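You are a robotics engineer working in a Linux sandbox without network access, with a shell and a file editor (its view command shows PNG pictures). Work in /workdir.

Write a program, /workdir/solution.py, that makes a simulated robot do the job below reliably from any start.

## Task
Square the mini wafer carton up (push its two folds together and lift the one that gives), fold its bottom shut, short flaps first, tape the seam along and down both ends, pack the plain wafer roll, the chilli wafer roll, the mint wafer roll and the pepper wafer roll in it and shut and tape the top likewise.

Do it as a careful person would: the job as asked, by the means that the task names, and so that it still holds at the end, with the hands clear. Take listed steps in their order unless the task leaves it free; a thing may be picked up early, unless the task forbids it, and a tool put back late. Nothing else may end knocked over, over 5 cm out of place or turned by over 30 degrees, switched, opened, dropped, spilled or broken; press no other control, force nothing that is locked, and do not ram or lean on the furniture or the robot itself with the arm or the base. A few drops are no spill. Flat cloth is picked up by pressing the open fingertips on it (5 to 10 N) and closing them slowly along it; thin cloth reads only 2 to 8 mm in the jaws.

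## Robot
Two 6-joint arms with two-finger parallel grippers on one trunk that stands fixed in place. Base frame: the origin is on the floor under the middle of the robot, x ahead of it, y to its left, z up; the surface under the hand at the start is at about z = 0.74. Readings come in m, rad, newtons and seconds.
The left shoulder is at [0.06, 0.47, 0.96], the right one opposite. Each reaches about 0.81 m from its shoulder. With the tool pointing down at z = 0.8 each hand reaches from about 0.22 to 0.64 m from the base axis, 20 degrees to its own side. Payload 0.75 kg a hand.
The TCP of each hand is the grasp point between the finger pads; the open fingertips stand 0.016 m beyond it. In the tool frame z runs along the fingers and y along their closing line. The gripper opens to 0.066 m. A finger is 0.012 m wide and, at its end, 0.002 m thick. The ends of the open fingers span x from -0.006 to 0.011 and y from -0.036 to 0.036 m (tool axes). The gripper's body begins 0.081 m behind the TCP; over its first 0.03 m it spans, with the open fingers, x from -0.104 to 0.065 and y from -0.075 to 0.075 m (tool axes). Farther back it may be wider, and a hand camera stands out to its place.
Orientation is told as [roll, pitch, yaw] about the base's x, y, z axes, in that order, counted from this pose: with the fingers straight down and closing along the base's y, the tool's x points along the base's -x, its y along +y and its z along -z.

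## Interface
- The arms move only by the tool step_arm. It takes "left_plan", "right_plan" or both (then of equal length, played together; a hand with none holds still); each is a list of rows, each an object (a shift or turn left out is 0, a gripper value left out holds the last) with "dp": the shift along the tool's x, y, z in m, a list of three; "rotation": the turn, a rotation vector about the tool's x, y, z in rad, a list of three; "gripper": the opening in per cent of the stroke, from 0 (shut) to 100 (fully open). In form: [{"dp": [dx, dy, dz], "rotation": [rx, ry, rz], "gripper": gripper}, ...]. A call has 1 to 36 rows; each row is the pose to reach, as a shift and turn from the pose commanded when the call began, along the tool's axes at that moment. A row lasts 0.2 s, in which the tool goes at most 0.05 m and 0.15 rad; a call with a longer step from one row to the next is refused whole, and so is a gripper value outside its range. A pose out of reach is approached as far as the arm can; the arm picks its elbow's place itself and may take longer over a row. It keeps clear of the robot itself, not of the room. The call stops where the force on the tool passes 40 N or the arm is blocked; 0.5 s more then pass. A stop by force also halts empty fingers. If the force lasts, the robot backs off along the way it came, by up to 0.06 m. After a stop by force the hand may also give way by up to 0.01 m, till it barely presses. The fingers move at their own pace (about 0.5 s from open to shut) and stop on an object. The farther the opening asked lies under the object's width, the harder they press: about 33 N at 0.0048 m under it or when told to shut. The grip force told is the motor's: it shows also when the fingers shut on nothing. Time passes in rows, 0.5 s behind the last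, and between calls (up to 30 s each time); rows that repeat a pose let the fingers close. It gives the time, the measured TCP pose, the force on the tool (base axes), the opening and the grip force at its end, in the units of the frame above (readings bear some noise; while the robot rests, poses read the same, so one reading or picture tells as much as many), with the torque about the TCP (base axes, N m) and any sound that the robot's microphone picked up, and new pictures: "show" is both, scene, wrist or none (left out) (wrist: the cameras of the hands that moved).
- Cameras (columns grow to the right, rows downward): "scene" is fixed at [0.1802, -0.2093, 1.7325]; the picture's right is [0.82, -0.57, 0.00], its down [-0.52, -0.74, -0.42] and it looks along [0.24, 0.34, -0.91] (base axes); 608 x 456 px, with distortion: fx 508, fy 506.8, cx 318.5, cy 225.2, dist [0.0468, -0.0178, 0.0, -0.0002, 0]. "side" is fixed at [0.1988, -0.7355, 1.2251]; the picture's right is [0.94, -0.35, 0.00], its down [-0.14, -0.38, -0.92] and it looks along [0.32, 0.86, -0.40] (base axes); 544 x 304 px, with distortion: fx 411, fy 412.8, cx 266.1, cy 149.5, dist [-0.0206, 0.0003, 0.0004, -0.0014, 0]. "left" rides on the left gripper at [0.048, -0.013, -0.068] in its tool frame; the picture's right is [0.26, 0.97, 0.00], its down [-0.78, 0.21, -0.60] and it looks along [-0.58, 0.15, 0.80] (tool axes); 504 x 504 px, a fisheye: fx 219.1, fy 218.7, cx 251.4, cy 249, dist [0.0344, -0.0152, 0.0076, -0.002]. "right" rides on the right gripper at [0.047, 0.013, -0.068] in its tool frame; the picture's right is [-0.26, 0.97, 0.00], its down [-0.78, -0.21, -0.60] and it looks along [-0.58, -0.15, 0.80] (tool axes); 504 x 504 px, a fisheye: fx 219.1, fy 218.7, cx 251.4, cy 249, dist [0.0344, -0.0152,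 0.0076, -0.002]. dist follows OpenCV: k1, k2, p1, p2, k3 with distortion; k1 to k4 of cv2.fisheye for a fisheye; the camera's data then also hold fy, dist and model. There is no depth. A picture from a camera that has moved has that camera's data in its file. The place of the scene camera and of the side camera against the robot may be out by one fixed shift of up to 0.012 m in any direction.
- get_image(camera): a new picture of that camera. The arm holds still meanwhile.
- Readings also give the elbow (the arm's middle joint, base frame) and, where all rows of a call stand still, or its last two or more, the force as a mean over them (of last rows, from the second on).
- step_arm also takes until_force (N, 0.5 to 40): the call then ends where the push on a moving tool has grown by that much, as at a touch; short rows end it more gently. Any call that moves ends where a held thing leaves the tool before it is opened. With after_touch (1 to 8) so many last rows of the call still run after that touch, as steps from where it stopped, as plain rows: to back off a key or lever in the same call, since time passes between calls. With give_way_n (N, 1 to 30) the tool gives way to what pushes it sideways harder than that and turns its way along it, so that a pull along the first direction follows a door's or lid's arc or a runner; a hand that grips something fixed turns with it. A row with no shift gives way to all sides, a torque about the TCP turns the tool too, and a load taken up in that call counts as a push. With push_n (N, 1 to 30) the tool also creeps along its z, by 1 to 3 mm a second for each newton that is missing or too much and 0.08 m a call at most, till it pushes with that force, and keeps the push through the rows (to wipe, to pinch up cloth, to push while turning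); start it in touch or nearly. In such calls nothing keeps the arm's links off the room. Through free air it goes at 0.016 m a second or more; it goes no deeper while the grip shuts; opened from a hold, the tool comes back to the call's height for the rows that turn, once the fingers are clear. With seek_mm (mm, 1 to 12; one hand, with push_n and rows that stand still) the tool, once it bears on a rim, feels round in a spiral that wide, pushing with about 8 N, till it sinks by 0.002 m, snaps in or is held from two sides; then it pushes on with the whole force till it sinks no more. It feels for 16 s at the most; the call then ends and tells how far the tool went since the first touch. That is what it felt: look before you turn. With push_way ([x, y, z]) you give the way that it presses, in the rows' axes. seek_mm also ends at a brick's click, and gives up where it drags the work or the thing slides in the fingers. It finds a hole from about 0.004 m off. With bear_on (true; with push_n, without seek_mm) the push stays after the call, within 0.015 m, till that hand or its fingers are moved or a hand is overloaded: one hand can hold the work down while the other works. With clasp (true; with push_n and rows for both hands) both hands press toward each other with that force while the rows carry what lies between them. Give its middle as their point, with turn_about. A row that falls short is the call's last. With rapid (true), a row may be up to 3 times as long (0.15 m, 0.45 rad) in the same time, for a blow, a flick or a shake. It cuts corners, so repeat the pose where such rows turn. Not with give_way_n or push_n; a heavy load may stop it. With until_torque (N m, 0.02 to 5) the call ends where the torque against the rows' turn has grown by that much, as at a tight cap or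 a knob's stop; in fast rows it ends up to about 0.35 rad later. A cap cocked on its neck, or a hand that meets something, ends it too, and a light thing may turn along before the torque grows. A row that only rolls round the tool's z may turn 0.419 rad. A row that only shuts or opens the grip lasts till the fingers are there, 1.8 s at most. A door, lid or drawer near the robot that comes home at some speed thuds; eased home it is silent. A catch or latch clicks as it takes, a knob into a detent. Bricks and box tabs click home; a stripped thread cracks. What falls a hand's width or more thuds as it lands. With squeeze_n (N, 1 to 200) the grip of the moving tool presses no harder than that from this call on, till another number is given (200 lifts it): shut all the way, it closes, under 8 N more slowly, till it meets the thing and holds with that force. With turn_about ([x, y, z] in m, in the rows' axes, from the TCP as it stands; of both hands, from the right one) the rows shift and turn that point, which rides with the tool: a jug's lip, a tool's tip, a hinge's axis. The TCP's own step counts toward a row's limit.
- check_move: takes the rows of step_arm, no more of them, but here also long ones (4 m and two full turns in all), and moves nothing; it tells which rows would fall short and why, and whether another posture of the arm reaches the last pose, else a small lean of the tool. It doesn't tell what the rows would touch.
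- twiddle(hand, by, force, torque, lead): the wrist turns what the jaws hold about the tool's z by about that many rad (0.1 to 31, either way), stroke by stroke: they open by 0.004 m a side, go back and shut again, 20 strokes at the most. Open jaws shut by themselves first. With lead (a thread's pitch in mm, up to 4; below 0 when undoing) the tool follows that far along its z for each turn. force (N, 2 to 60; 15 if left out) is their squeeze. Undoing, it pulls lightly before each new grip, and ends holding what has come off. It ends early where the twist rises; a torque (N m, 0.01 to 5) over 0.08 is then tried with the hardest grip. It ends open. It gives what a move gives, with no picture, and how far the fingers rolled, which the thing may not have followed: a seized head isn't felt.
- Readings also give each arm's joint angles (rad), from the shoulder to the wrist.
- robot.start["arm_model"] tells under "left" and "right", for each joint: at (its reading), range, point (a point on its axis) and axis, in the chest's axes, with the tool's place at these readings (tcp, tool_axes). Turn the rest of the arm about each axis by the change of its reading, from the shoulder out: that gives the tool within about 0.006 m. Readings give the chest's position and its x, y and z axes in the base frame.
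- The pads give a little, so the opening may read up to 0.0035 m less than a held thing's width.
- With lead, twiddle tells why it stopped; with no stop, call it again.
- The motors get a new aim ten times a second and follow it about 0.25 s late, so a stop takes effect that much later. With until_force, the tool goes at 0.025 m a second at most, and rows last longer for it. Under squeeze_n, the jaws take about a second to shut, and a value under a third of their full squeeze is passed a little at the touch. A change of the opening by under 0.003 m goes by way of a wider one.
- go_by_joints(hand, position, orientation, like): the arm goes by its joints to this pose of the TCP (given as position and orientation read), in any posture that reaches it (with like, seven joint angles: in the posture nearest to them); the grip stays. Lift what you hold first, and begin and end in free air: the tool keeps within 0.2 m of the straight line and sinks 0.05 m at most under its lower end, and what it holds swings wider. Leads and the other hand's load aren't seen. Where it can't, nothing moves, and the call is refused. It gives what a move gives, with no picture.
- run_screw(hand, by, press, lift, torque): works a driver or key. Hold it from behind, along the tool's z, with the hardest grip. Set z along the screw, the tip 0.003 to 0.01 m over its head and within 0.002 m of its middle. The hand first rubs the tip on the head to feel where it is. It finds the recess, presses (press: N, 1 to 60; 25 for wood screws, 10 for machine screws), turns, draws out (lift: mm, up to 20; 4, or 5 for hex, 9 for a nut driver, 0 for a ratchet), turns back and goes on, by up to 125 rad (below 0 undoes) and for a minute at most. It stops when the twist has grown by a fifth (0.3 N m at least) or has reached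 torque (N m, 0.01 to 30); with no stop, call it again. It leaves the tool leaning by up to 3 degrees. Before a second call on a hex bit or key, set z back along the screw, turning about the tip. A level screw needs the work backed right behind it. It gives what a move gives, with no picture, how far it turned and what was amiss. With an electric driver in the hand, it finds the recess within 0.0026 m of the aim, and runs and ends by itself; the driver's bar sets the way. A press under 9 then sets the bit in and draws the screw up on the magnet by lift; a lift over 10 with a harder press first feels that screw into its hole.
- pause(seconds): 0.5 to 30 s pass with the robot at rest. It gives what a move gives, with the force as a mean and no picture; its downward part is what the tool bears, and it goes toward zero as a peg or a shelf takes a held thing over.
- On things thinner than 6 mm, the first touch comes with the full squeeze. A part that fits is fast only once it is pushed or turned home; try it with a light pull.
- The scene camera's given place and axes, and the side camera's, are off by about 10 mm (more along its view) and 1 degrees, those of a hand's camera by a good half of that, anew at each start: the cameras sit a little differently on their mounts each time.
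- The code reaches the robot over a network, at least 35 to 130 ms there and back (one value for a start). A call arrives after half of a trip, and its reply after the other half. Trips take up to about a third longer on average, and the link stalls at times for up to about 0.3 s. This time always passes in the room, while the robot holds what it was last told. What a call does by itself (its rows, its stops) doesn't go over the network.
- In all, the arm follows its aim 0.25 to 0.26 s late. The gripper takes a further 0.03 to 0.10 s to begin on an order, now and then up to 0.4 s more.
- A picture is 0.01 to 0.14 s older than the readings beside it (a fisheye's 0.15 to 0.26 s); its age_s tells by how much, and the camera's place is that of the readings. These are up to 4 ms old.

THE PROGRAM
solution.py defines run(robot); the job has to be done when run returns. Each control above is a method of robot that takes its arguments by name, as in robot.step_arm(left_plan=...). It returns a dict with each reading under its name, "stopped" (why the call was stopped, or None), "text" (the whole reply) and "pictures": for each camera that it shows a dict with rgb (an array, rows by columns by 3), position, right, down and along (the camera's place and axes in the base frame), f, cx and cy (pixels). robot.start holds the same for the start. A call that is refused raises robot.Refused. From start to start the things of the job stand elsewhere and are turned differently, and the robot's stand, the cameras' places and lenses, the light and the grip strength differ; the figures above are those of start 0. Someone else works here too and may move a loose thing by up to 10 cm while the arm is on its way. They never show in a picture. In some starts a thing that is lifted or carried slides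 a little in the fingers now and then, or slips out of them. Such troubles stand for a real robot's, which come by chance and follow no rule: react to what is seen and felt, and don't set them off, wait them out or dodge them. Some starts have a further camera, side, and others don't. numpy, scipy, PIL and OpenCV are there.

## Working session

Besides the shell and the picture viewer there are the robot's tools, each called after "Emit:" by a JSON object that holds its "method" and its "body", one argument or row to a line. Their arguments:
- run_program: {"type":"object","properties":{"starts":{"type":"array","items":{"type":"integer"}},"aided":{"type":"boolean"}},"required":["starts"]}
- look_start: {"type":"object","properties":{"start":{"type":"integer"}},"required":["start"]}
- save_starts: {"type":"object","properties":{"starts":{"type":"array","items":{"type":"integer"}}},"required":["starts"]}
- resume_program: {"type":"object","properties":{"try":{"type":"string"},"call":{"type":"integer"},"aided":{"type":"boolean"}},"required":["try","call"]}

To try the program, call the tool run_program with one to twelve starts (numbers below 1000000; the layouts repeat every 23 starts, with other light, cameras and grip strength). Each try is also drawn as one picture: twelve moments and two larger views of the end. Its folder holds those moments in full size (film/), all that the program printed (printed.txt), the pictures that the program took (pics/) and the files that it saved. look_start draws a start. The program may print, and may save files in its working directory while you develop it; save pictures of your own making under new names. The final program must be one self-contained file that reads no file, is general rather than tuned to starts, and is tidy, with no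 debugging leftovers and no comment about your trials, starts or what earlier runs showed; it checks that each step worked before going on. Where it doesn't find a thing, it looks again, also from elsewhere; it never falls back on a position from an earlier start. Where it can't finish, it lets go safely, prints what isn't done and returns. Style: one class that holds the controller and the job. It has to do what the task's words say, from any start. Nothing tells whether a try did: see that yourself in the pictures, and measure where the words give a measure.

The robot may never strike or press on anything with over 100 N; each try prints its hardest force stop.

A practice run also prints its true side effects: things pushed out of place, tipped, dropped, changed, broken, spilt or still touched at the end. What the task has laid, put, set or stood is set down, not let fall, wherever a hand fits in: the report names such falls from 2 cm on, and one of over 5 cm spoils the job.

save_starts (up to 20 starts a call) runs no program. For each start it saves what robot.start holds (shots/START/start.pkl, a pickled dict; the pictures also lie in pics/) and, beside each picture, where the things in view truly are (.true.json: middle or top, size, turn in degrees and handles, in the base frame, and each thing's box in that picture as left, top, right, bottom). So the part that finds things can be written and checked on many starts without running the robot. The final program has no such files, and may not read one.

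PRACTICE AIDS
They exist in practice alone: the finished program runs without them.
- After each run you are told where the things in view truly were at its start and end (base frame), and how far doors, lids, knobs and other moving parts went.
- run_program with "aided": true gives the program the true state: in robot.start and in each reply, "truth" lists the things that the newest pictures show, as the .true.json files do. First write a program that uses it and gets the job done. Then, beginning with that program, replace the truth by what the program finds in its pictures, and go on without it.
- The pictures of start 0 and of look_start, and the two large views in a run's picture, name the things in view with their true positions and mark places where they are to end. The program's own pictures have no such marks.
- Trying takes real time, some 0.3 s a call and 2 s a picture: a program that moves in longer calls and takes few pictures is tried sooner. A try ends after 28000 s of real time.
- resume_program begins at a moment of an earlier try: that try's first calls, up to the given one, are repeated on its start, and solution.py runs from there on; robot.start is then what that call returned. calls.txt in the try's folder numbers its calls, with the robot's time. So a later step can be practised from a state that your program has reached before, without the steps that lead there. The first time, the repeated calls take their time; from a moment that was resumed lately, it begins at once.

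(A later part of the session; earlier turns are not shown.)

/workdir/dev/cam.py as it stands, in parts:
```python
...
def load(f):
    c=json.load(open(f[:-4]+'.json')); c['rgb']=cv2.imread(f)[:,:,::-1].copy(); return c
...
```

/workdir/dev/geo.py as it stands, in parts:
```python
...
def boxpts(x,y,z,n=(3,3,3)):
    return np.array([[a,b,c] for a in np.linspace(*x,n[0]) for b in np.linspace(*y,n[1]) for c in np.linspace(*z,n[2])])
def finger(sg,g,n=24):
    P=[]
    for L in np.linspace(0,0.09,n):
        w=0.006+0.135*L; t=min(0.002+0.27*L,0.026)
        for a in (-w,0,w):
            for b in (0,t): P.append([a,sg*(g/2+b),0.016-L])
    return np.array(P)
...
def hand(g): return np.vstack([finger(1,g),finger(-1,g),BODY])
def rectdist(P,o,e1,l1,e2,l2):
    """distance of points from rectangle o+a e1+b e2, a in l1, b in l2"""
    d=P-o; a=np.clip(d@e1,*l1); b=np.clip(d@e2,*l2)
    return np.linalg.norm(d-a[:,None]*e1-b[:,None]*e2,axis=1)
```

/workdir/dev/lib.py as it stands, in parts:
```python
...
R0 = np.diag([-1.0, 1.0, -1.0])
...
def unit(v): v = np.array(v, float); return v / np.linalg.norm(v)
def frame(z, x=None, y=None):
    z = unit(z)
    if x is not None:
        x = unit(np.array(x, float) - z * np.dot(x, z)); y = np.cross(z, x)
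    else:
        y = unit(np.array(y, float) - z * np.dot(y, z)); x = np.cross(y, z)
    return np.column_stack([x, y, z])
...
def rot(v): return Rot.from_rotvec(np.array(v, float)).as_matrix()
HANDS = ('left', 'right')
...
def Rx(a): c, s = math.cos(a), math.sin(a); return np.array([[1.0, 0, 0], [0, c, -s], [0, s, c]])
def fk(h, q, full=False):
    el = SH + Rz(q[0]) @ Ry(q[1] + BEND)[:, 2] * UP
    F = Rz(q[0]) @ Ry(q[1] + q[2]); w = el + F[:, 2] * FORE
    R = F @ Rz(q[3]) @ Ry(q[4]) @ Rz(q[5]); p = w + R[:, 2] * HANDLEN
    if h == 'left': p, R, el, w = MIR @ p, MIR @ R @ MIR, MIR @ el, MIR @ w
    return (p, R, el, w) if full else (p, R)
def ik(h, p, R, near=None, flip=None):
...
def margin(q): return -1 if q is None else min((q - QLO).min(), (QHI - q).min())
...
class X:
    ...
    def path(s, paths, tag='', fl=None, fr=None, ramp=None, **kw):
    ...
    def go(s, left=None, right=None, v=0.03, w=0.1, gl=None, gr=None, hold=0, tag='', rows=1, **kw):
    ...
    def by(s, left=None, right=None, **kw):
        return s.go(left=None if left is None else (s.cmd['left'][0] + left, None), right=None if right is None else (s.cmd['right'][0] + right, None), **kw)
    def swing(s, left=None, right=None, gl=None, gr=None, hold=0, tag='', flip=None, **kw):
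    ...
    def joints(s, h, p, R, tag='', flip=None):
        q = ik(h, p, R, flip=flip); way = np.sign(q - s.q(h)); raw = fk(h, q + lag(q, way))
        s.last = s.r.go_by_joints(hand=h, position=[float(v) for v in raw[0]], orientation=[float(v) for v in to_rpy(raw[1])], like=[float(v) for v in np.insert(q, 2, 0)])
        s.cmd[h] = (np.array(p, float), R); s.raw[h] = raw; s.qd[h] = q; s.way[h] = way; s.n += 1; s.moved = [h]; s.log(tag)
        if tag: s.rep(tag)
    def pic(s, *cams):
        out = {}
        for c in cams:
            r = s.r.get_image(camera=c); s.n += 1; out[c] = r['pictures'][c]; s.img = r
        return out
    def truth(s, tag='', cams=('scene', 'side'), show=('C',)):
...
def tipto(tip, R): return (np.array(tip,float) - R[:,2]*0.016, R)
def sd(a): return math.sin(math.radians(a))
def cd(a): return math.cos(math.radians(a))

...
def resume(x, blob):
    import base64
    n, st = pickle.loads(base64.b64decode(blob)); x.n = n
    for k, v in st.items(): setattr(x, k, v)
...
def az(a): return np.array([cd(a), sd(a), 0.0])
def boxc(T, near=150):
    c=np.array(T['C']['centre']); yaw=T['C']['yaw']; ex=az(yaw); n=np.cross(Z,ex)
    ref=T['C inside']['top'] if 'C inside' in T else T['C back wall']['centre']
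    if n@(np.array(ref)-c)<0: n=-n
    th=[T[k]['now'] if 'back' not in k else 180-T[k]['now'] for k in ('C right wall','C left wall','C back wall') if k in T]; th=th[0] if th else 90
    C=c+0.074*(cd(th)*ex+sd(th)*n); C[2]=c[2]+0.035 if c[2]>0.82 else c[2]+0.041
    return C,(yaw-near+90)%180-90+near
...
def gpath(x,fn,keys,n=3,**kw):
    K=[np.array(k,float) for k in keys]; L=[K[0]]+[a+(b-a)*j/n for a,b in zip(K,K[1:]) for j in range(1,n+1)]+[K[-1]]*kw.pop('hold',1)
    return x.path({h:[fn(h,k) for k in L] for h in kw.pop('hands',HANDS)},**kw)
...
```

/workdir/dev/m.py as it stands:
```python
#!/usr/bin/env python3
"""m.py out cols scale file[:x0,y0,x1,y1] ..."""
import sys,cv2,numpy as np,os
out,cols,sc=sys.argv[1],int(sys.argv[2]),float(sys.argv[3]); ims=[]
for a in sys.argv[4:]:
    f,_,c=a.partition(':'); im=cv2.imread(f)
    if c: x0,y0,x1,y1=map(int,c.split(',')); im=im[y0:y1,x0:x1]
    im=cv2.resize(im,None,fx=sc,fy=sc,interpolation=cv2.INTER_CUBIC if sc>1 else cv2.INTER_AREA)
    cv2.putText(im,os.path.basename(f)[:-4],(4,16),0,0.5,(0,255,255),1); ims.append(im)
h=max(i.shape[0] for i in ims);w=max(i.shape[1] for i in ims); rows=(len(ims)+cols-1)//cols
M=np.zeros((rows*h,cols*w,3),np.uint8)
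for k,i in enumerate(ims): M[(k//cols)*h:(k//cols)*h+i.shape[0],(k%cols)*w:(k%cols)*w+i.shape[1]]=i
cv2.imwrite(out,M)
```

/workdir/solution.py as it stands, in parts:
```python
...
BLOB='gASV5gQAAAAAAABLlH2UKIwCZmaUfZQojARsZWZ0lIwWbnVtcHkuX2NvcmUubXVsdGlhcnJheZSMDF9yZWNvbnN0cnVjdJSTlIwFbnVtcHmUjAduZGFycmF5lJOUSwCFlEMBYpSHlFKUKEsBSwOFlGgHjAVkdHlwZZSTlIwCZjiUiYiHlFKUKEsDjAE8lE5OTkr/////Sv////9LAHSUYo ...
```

View /tmp/a.png

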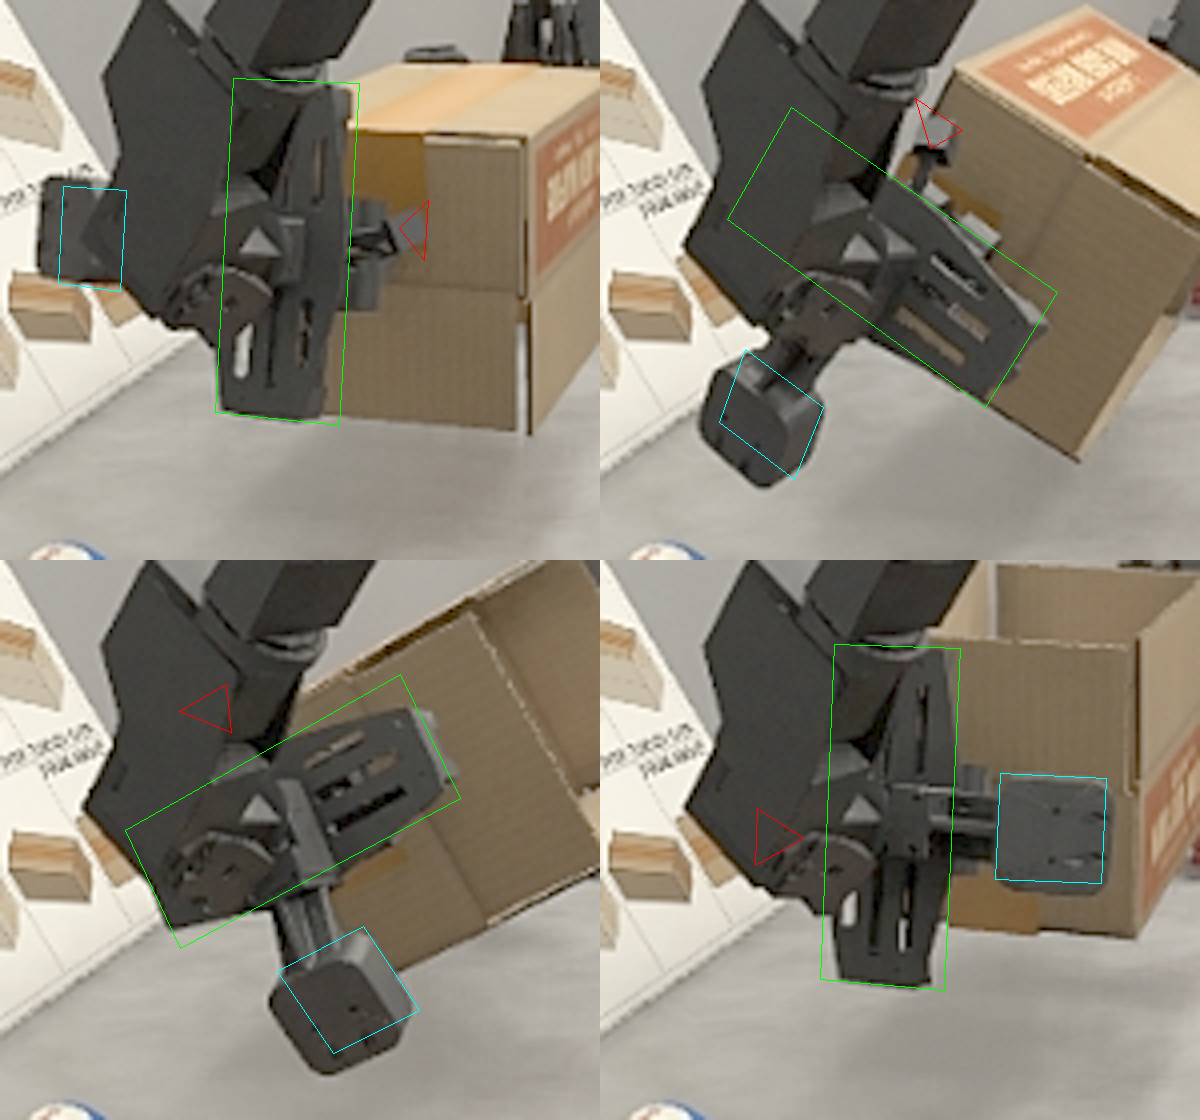

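```bash
cd /workdir && cat > /tmp/p.py <<'E'
import sys; sys.path.insert(0,'/workdir/dev')
from lib import *; from geo import *
D=np.array([[-0.0825-a*cd(25)+t*sd(25)*-1,b,-0.1046+a*sd(25)-t*cd(25)] for a in np.linspace(-0.021,0.021,6) for b in (-0.021,0,0.021) for t in (0,0.023)])
MOUNT=boxpts((-0.07,-0.03),(-0.014,0.014),(-0.125,-0.112),(5,2,2))
RAIL=np.array([[a*(0.03-0.008*abs(b)/0.075),b,z] for a in (-1,0,1) for b in np.linspace(-0.075,0.075,11) for z in (-0.081,-0.095,-0.111)])
FISH=boxpts((0.036,0.065),(-0.026,0.0),(-0.09,-0.062),(3,3,3))
H=np.vstack([finger(1,0.06),finger(-1,0.06),D,MOUNT,RAIL,FISH,MOTOR])
def clear(P):
    top=0.900; d=[]
    for sg in (1,-1):
        d.append(rectdist(P,np.array([sg*0.0725,0,0]),EY,(-0.12,0.12),Z,(0,top))*np.where((sg*P[:,0]>0.0725)&(P[:,2]<top),-1,1))
        d.append(rectdist(P,np.array([0,sg*0.12,0]),EX,(-0.0725,0.0725),Z,(0,top))*np.where((sg*P[:,1]>0.12)&(P[:,2]<top),-1,1))
    return [float(v.min()) for v in d]
for s,phi in ((0.03,0),(0.035,10),(0.08,25),(0.08,30),(0.085,35)):
  best=[]
  for lam in (0,5,10,15,20,25):
    for sh in (0,0.005,0.01,0.015,0.02,0.025):
      for dx in (0,0.004,0.008):
        for zc in (0.777,):
            Q=Rx(math.radians(phi)); R=Q@frame(-Z*cd(lam)+EX*sd(lam),x=-EX); p=np.array([dx,s,zc])+Q@(EX*sh+Z*0.007)
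            c=clear(p+H@R.T); best.append((round(min(c+[0.0725-0.051-dx])*1000,1),lam,sh,dx,np.round(np.array(c)*1000)))
  best.sort(key=lambda b:-b[0]); print(s,phi,*best[:3],sep='\n  ')
E
python /tmp/p.py
```

```text
0.03
  0
  (11.0, 20, 0.025, 0.008, array([11., 15., 14., 75.]))
  (9.6, 20, 0.025, 0.004, array([10., 15., 10., 75.]))
  (8.7, 15, 0.025, 0.004, array([ 9., 15., 15., 75.]))
0.035
  10
  (8.6, 25, 0.025, 0.008, array([ 9., 23.,  9., 61.]))
  (5.5, 20, 0.025, 0.008, array([ 6., 24., 14., 61.]))
  (5.1, 20, 0.025, 0.004, array([ 5., 24., 10., 61.]))
0.08
  25
  (-2.1, 25, 0.015, 0.008, array([-2.,  2., -1., 83.]))
  (-3.1, 25, 0.02, 0.004, array([-3.,  2., -0., 83.]))
  (-4.1, 25, 0.025, 0, array([-4.,  2.,  1., 83.]))
0.08
  30
  (-2.1, 25, 0.015, 0.008, array([-2.,  7., -1., 77.]))
  (-3.1, 25, 0.02, 0.004, array([-3.,  7., -0., 77.]))
  (-4.1, 25, 0.025, 0, array([-4.,  7.,  1., 77.]))
0.085
  35
  (-6.2, 20, 0.01, 0.004, array([-6.,  3., -5., 69.]))
  (-6.4, 20, 0.005, 0.008, array([-5.,  3., -6., 69.]))
  (-6.7, 25, 0.025, 0, array([-4.,  3., -7., 70.]))
```

```bash
cd /workdir && cp dev/e1.py dev/e061.py && cat > dev/e1.py <<'E'
def run(robot):
    x = X(robot); resume(x,BLOB); mock=x.r.__class__.__name__=='Mock'
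    C0,a=np.array([0.3939,-0.0335,0.74]),87; C=np.array([0.39,-0.02,0.74]); u=az(a)
    OFF={'left':np.array([0.01,0.008,0.004]),'right':np.array([-0.004,0,0])}
    def f(h,k):
        el,t,gap,z=k; sg=1 if h=='left' else -1
        R=rot(u*math.radians(90))@frame(-sg*u,x=Z); R=rot(np.cross(Z,-sg*u)*math.radians(el))@R
        return tipto(C0+(C-C0)*t+OFF[h]+sg*u*(0.1236+gap)+Z*z,R)+(0,)
    gpath(x,f,[[12,0,0.001,0.16],[35,1,0.001,0.09],[42,1,0.001,0.056]],n=6,tag='down'); x.truth(cams=('side',))
    gpath(x,f,[[42,1,0.001,0.056],[42,1,0.025,0.06]],n=3,fl=[0,0,0],fr=[0,0,0],ramp=1)
    x.by(left=[0,0.02,0.15],right=[0,-0.05,0.15]); T=x.truth()
    C,a=(C,90) if mock else boxc(T,90); C[2]=0.74; print(C,a); u=az(a); d=az(a-90)
    def hold(P,d): return P+d*0.022+Z*0.007,frame(-Z*cd(20)+d*sd(20),x=-d)
    at=lambda s,z=0: hold(C+OFF['left']*[1,1,0]+d*0.005+u*s+Z*(0.037+z),d)
    for k,(n,P,S) in enumerate((('plain',(0.25,0.27),[-0.035]),('chilli',(0.336,0.262),[0.033,-0.037,0.038]),('mint',(0.422,0.27),[-0.027,0.037,-0.037]),('pepper',(0.508,0.262),[0.028]))):
        P=np.array([*P,0.765]); g=lambda z: hold(P+Z*z,EY)
        if k==0: x.joints('left',*g(0.12))
        else: x.swing(left=g(0.17))
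        x.go(left=g(0.08),gl=100,hold=1); x.pic('left'); x.go(left=g(0),v=0.02,hold=1); x.go(gl=0,hold=4,squeeze_n=12,tag='grip')
        x.go(left=g(0.18)); x.swing(left=at(S[0],0.17)); x.pic('left')
        x.go(left=at(S[0],0),v=0.02,hold=1,tag='in')
        if len(S)>1: x.go(left=[at(s,0) for s in S[1:]],v=0.012,hold=1)
        x.go(gl=90,hold=2); x.go(left=at(S[-1],0.16),v=0.025)
        T=x.truth(cams=('left','scene')); print({n[:3]:t['centre'] for n,t in T.items() if 'roll' in n})
E
python dev/mk.py dev/e1.py 61 176
```

```text
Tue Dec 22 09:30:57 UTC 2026
/workdir/runs/061_start15 176 175 roll2 None
DRY FAIL RuntimeError('reach  left None') 20
```

```bash
cd /workdir && sed -i 's/C=np.array(\[0.39,-0.02,0.74\])/C=np.array([0.36,0.015,0.74])/' dev/e1.py && python dev/mk.py dev/e1.py 61 176
```

```text
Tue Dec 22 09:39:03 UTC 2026
/workdir/runs/061_start15 176 175 roll2 None
dry run ok
```

Emit:
{"method": "resume_program", "body": {
  "try": "runs/061_start15",
  "call": 176,
  "aided": true
}}

```text
start 15: the program ran to its end; ended at 391 s after 60 calls; force stops 0; side effects: none; picture: runs/062_start15/film.png
truly, at the start (base frame, m): mini wafer carton middle [0.365, 0.032, 0.742], turned -90.0 degrees; plain wafer roll middle [0.25, 0.27, 0.765], turned -88.0 degrees; mini wafer carton inside top [0.33, 0.032, 0.816], turned -90.0 degrees; chilli wafer roll middle [0.336, 0.262, 0.765], turned -93.0 degrees; mint wafer roll middle [0.422, 0.27, 0.765], turned -89.0 degrees; pepper wafer roll middle [0.508, 0.262, 0.765], turned -92.0 degrees; mini wafer carton front bottom flap middle [0.287, 0.032, 0.742], turned to 0.0 degrees (shut 90.0, open 0.0); mini wafer carton back bottom flap middle [0.287, -0.112, 0.751], turned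 to 0.0 degrees (shut 90.0, open 0.0); mini wafer carton left bottom flap middle [0.291, 0.08, 0.748], turned to 0.0 degrees (shut 90.0, open 0.0); mini wafer carton back wall middle [0.365, -0.112, 0.751], turned to 178.0 degrees (shut 90.0, open 0.0); mini wafer carton left wall middle [0.365, 0.08, 0.748], turned to 2.0 degrees (shut 90.0, open 0.0); mini wafer carton front top flap middle [0.443, 0.032, 0.742], turned to 0.0 degrees (shut 90.0, open 0.0); mini wafer carton back top flap middle [0.443, -0.112, 0.751], turned to 0.0 degrees (shut 90.0, open 0.0); mini wafer carton left top flap middle [0.439, 0.08, 0.748], turned to 0.0 degrees (shut 90.0, open 0.0)
truly, at the end (base frame, m): mini wafer carton middle [0.44, 0.016, 0.782], turned -95.0 degrees; plain wafer roll middle [0.379, -0.012, 0.769], turned 174.0 degrees; mini wafer carton inside top [0.366, 0.022, 0.748], turned -95.0 degrees; chilli wafer roll middle [0.383, 0.115, 0.772], turned 176.0 degrees; mint wafer roll middle [0.38, -0.063, 0.772], turned 175.0 degrees; pepper wafer roll middle [0.38, 0.056, 0.769], turned 175.0 degrees; mini wafer carton front top flap middle [0.44, 0.016, 0.86], turned to -0.3 degrees (shut 90.0, open 0.0); mini wafer carton left top flap middle [0.376, 0.144, 0.856], turned to -0.5 degrees (shut 90.0, open 0.0); mini wafer carton back top flap middle [0.292, 0.028, 0.86], turned to 1.2 degrees (shut 90.0, open 0.0); mini wafer carton right top flap middle [0.355, -0.099, 0.856], turned to -0.0 degrees (shut 90.0, open 0.0); mini wafer carton left wall middle [0.376, 0.143, 0.782], turned to 89.5 degrees (shut 90.0, open 0.0); mini wafer carton back wall middle [0.292, 0.028, 0.782], turned to 90.5 degrees (shut 90.0, open 0.0); mini wafer carton front bottom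 flap middle [0.403, 0.019, 0.742], turned to 90.0 degrees (shut 90.0, open 0.0); mini wafer carton left bottom flap middle [0.373, 0.107, 0.745], turned to 89.7 degrees (shut 90.0, open 0.0); mini wafer carton right wall middle [0.355, -0.099, 0.782], turned to 89.5 degrees (shut 90.0, open 0.0); mini wafer carton back bottom flap middle [0.328, 0.025, 0.742], turned to 90.0 degrees (shut 90.0, open 0.0)
truly, parts that move: mini wafer carton front bottom flap turns from 90 (shut) to 0 (open) degrees: 0 at the start, 0 to 90.2 on the way, 90 at the end; mini wafer carton back bottom flap turns from 90 (shut) to 0 (open) degrees: 0 at the start, 0 to 90.3 on the way, 90 at the end; mini wafer carton left bottom flap turns from 90 (shut) to 0 (open) degrees: 0 at the start, 0 to 90 on the way, 89.7 at the end; mini wafer carton back wall turns from 90 (shut) to 0 (open) degrees: 178 at the start, 90.4 to 178 on the way, 90.5 at the end; mini wafer carton left wall turns from 90 (shut) to 0 (open) degrees: 2 at the start, 2 to 89.6 on the way, 89.5 at the end; mini wafer carton front top flap turns from 90 (shut) to 0 (open) degrees: 0 at the start, -0.3 to 0 on the way, -0.3 at the end; mini wafer carton back top flap turns from 90 (shut) to 0 (open) degrees: 0 at the start, 0 to 2.4 on the way, 1.2 at the end; mini wafer carton left top flap turns from 90 (shut) to 0 (open) degrees: 0 at the start, -0.5 to 0.4 on the way, -0.5 at the end
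#177 down |l 379,158,815 e=2,-1,4 eR=-1,-0,0 F=-3,16,7 g=0.1/17 |r 351,-122,807 e=3,-1,-0 eR=0,-0,-0 F=-4,-17,2 g=0.0/17
#178  walls r/b/l 89.6/90.5/89.6 bottom f/b/l/r 90.1/90.1/89.8/89.8 top f/b/l/r -0.3/1.3/0.4/-0 | C [0.438, 0.014, 0.783] yaw -92.0 tilt 90
#182  walls r/b/l 89.6/90.4/89.6 bottom f/b/l/r ?/?/89.8/89.8 top f/b/l/r -0.3/1.3/0.4/-0 | C [0.438, 0.014, 0.782] yaw -92.0 tilt 90
[0.364  0.0161 0.74  ] 88.0
#187 grip |l 250,292,773 e=0,-0,1 eR=-0,-0,-0 F=1,-1,2 g=48.0/10
#191 in |l 400,-12,782 e=-0,0,-2 eR=0,-0,-0 F=-0,-2,0 g=48.0/10
#195  walls r/b/l 89.6/90.4/89.6 bottom f/b/l/r 90.1/90.1/?/89.8 top f/b/l/r -0.3/1.3/0.4/-0 | C [0.438, 0.014, 0.782] yaw -92.0 tilt 90
{'pla': [0.377, -0.009, 0.769], 'chi': [0.336, 0.262, 0.765], 'min': [0.422, 0.27, 0.765], 'pep': [0.508, 0.262, 0.765]}
#200 grip |l 337,285,773 e=1,1,1 eR=0,0,0 F=0,-1,3 g=48.2/10
#204 in |l 401,56,785 e=-1,-0,1 eR=0,0,-0 F=0,-1,1 g=48.2/11
#209  walls r/b/l 89.5/90.5/89.5 bottom f/b/l/r 90.1/90/89.7/? top f/b/l/r -0.3/1.3/-0.5/-0 | C [0.439, 0.01, 0.782] yaw -95.0 tilt 90
{'pla': [0.377, -0.014, 0.769], 'chi': [0.38, 0.066, 0.772], 'min': [0.422, 0.27, 0.765], 'pep': [0.508, 0.262, 0.765]}
#214 grip |l 422,293,773 e=0,1,1 eR=0,0,0 F=1,-1,2 g=48.0/10
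#218 in |l 404,-11,805 e=4,-7,21 eR=-2,-2,0 F=0,-0,17 g=44.8/11
#223  walls r/b/l 89.5/90.5/89.5 bottom f/b/l/r 90/90/?/89.7 top f/b/l/r -0.3/1.2/-0.5/-0 | C [0.439, 0.01, 0.782] yaw -95.0 tilt 90
{'pla': [0.379, -0.01, 0.769], 'chi': [0.381, 0.087, 0.772], 'min': [0.378, -0.079, 0.772], 'pep': [0.508, 0.262, 0.765]}
#228 grip |l 508,285,772 e=0,1,-0 eR=-0,0,0 F=-0,-0,2 g=48.1/10
#232 in |l 402,52,783 e=-0,0,-1 eR=0,0,0 F=0,-2,0 g=48.1/10
#236  walls r/b/l 89.5/90.5/89.5 bottom f/b/l/r 90/90/89.7/? top f/b/l/r -0.3/1.2/-0.5/-0 | C [0.44, 0.016, 0.782] yaw -95.0 tilt 90
{'pla': [0.379, -0.012, 0.769], 'chi': [0.383, 0.115, 0.772], 'min': [0.38, -0.063, 0.772], 'pep': [0.38, 0.056, 0.769]}
```

```bash
cd /workdir && ls runs/062_start15/pics/*left.png | xargs -n1 basename | tr '\n' ' '; python dev/m.py /tmp/a.png 4 0.62 $(ls runs/062_start15/pics/*left.png); python - <<'E'
import json
for l in open('/workdir/runs/062_start15/truth.jsonl'):
    e=json.loads(l); print(e['n'],[(k[:3],t.get('yaw'),t.get('tilt')) for k,t in e['T'].items() if 'roll' in k])
E
```

```text
238_left.png 243_left.png 248_left.png 252_left.png 257_left.png 263_left.png 267_left.png 272_left.png 278_left.png 282_left.png 287_left.png 292_left.png 178 [('pla', -88.0, 0), ('chi', -93.0, 0), ('min', -89.0, 0), ('pep', -92.0, 0)]
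182 [('pla', -88.0, 0), ('chi', -93.0, 0), ('min', -89.0, 0), ('pep', -92.0, 0)]
195 [('pla', 176.0, 23), ('chi', -93.0, 0), ('min', -89.0, 0), ('pep', -92.0, 0)]
209 [('pla', 175.0, 45), ('chi', 175.0, 0), ('min', -89.0, 0), ('pep', -92.0, 0)]
223 [('pla', 176.0, 23), ('chi', 178.0, 0), ('min', 175.0, 135), ('pep', -92.0, 0)]
236 [('pla', 174.0, 23), ('chi', 176.0, 23), ('min', 175.0, 112), ('pep', 175.0, 1)]
```

View /tmp/a.png

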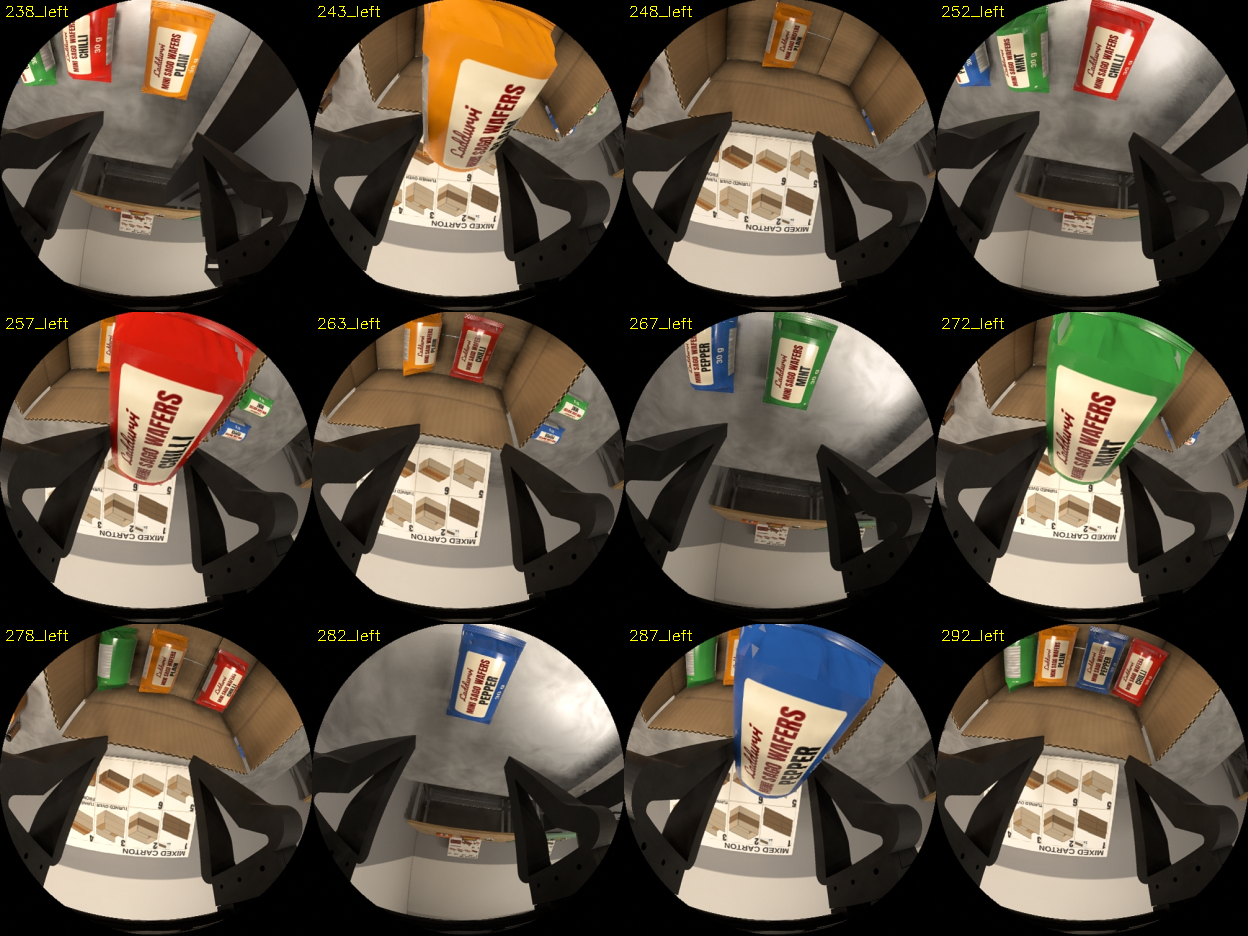

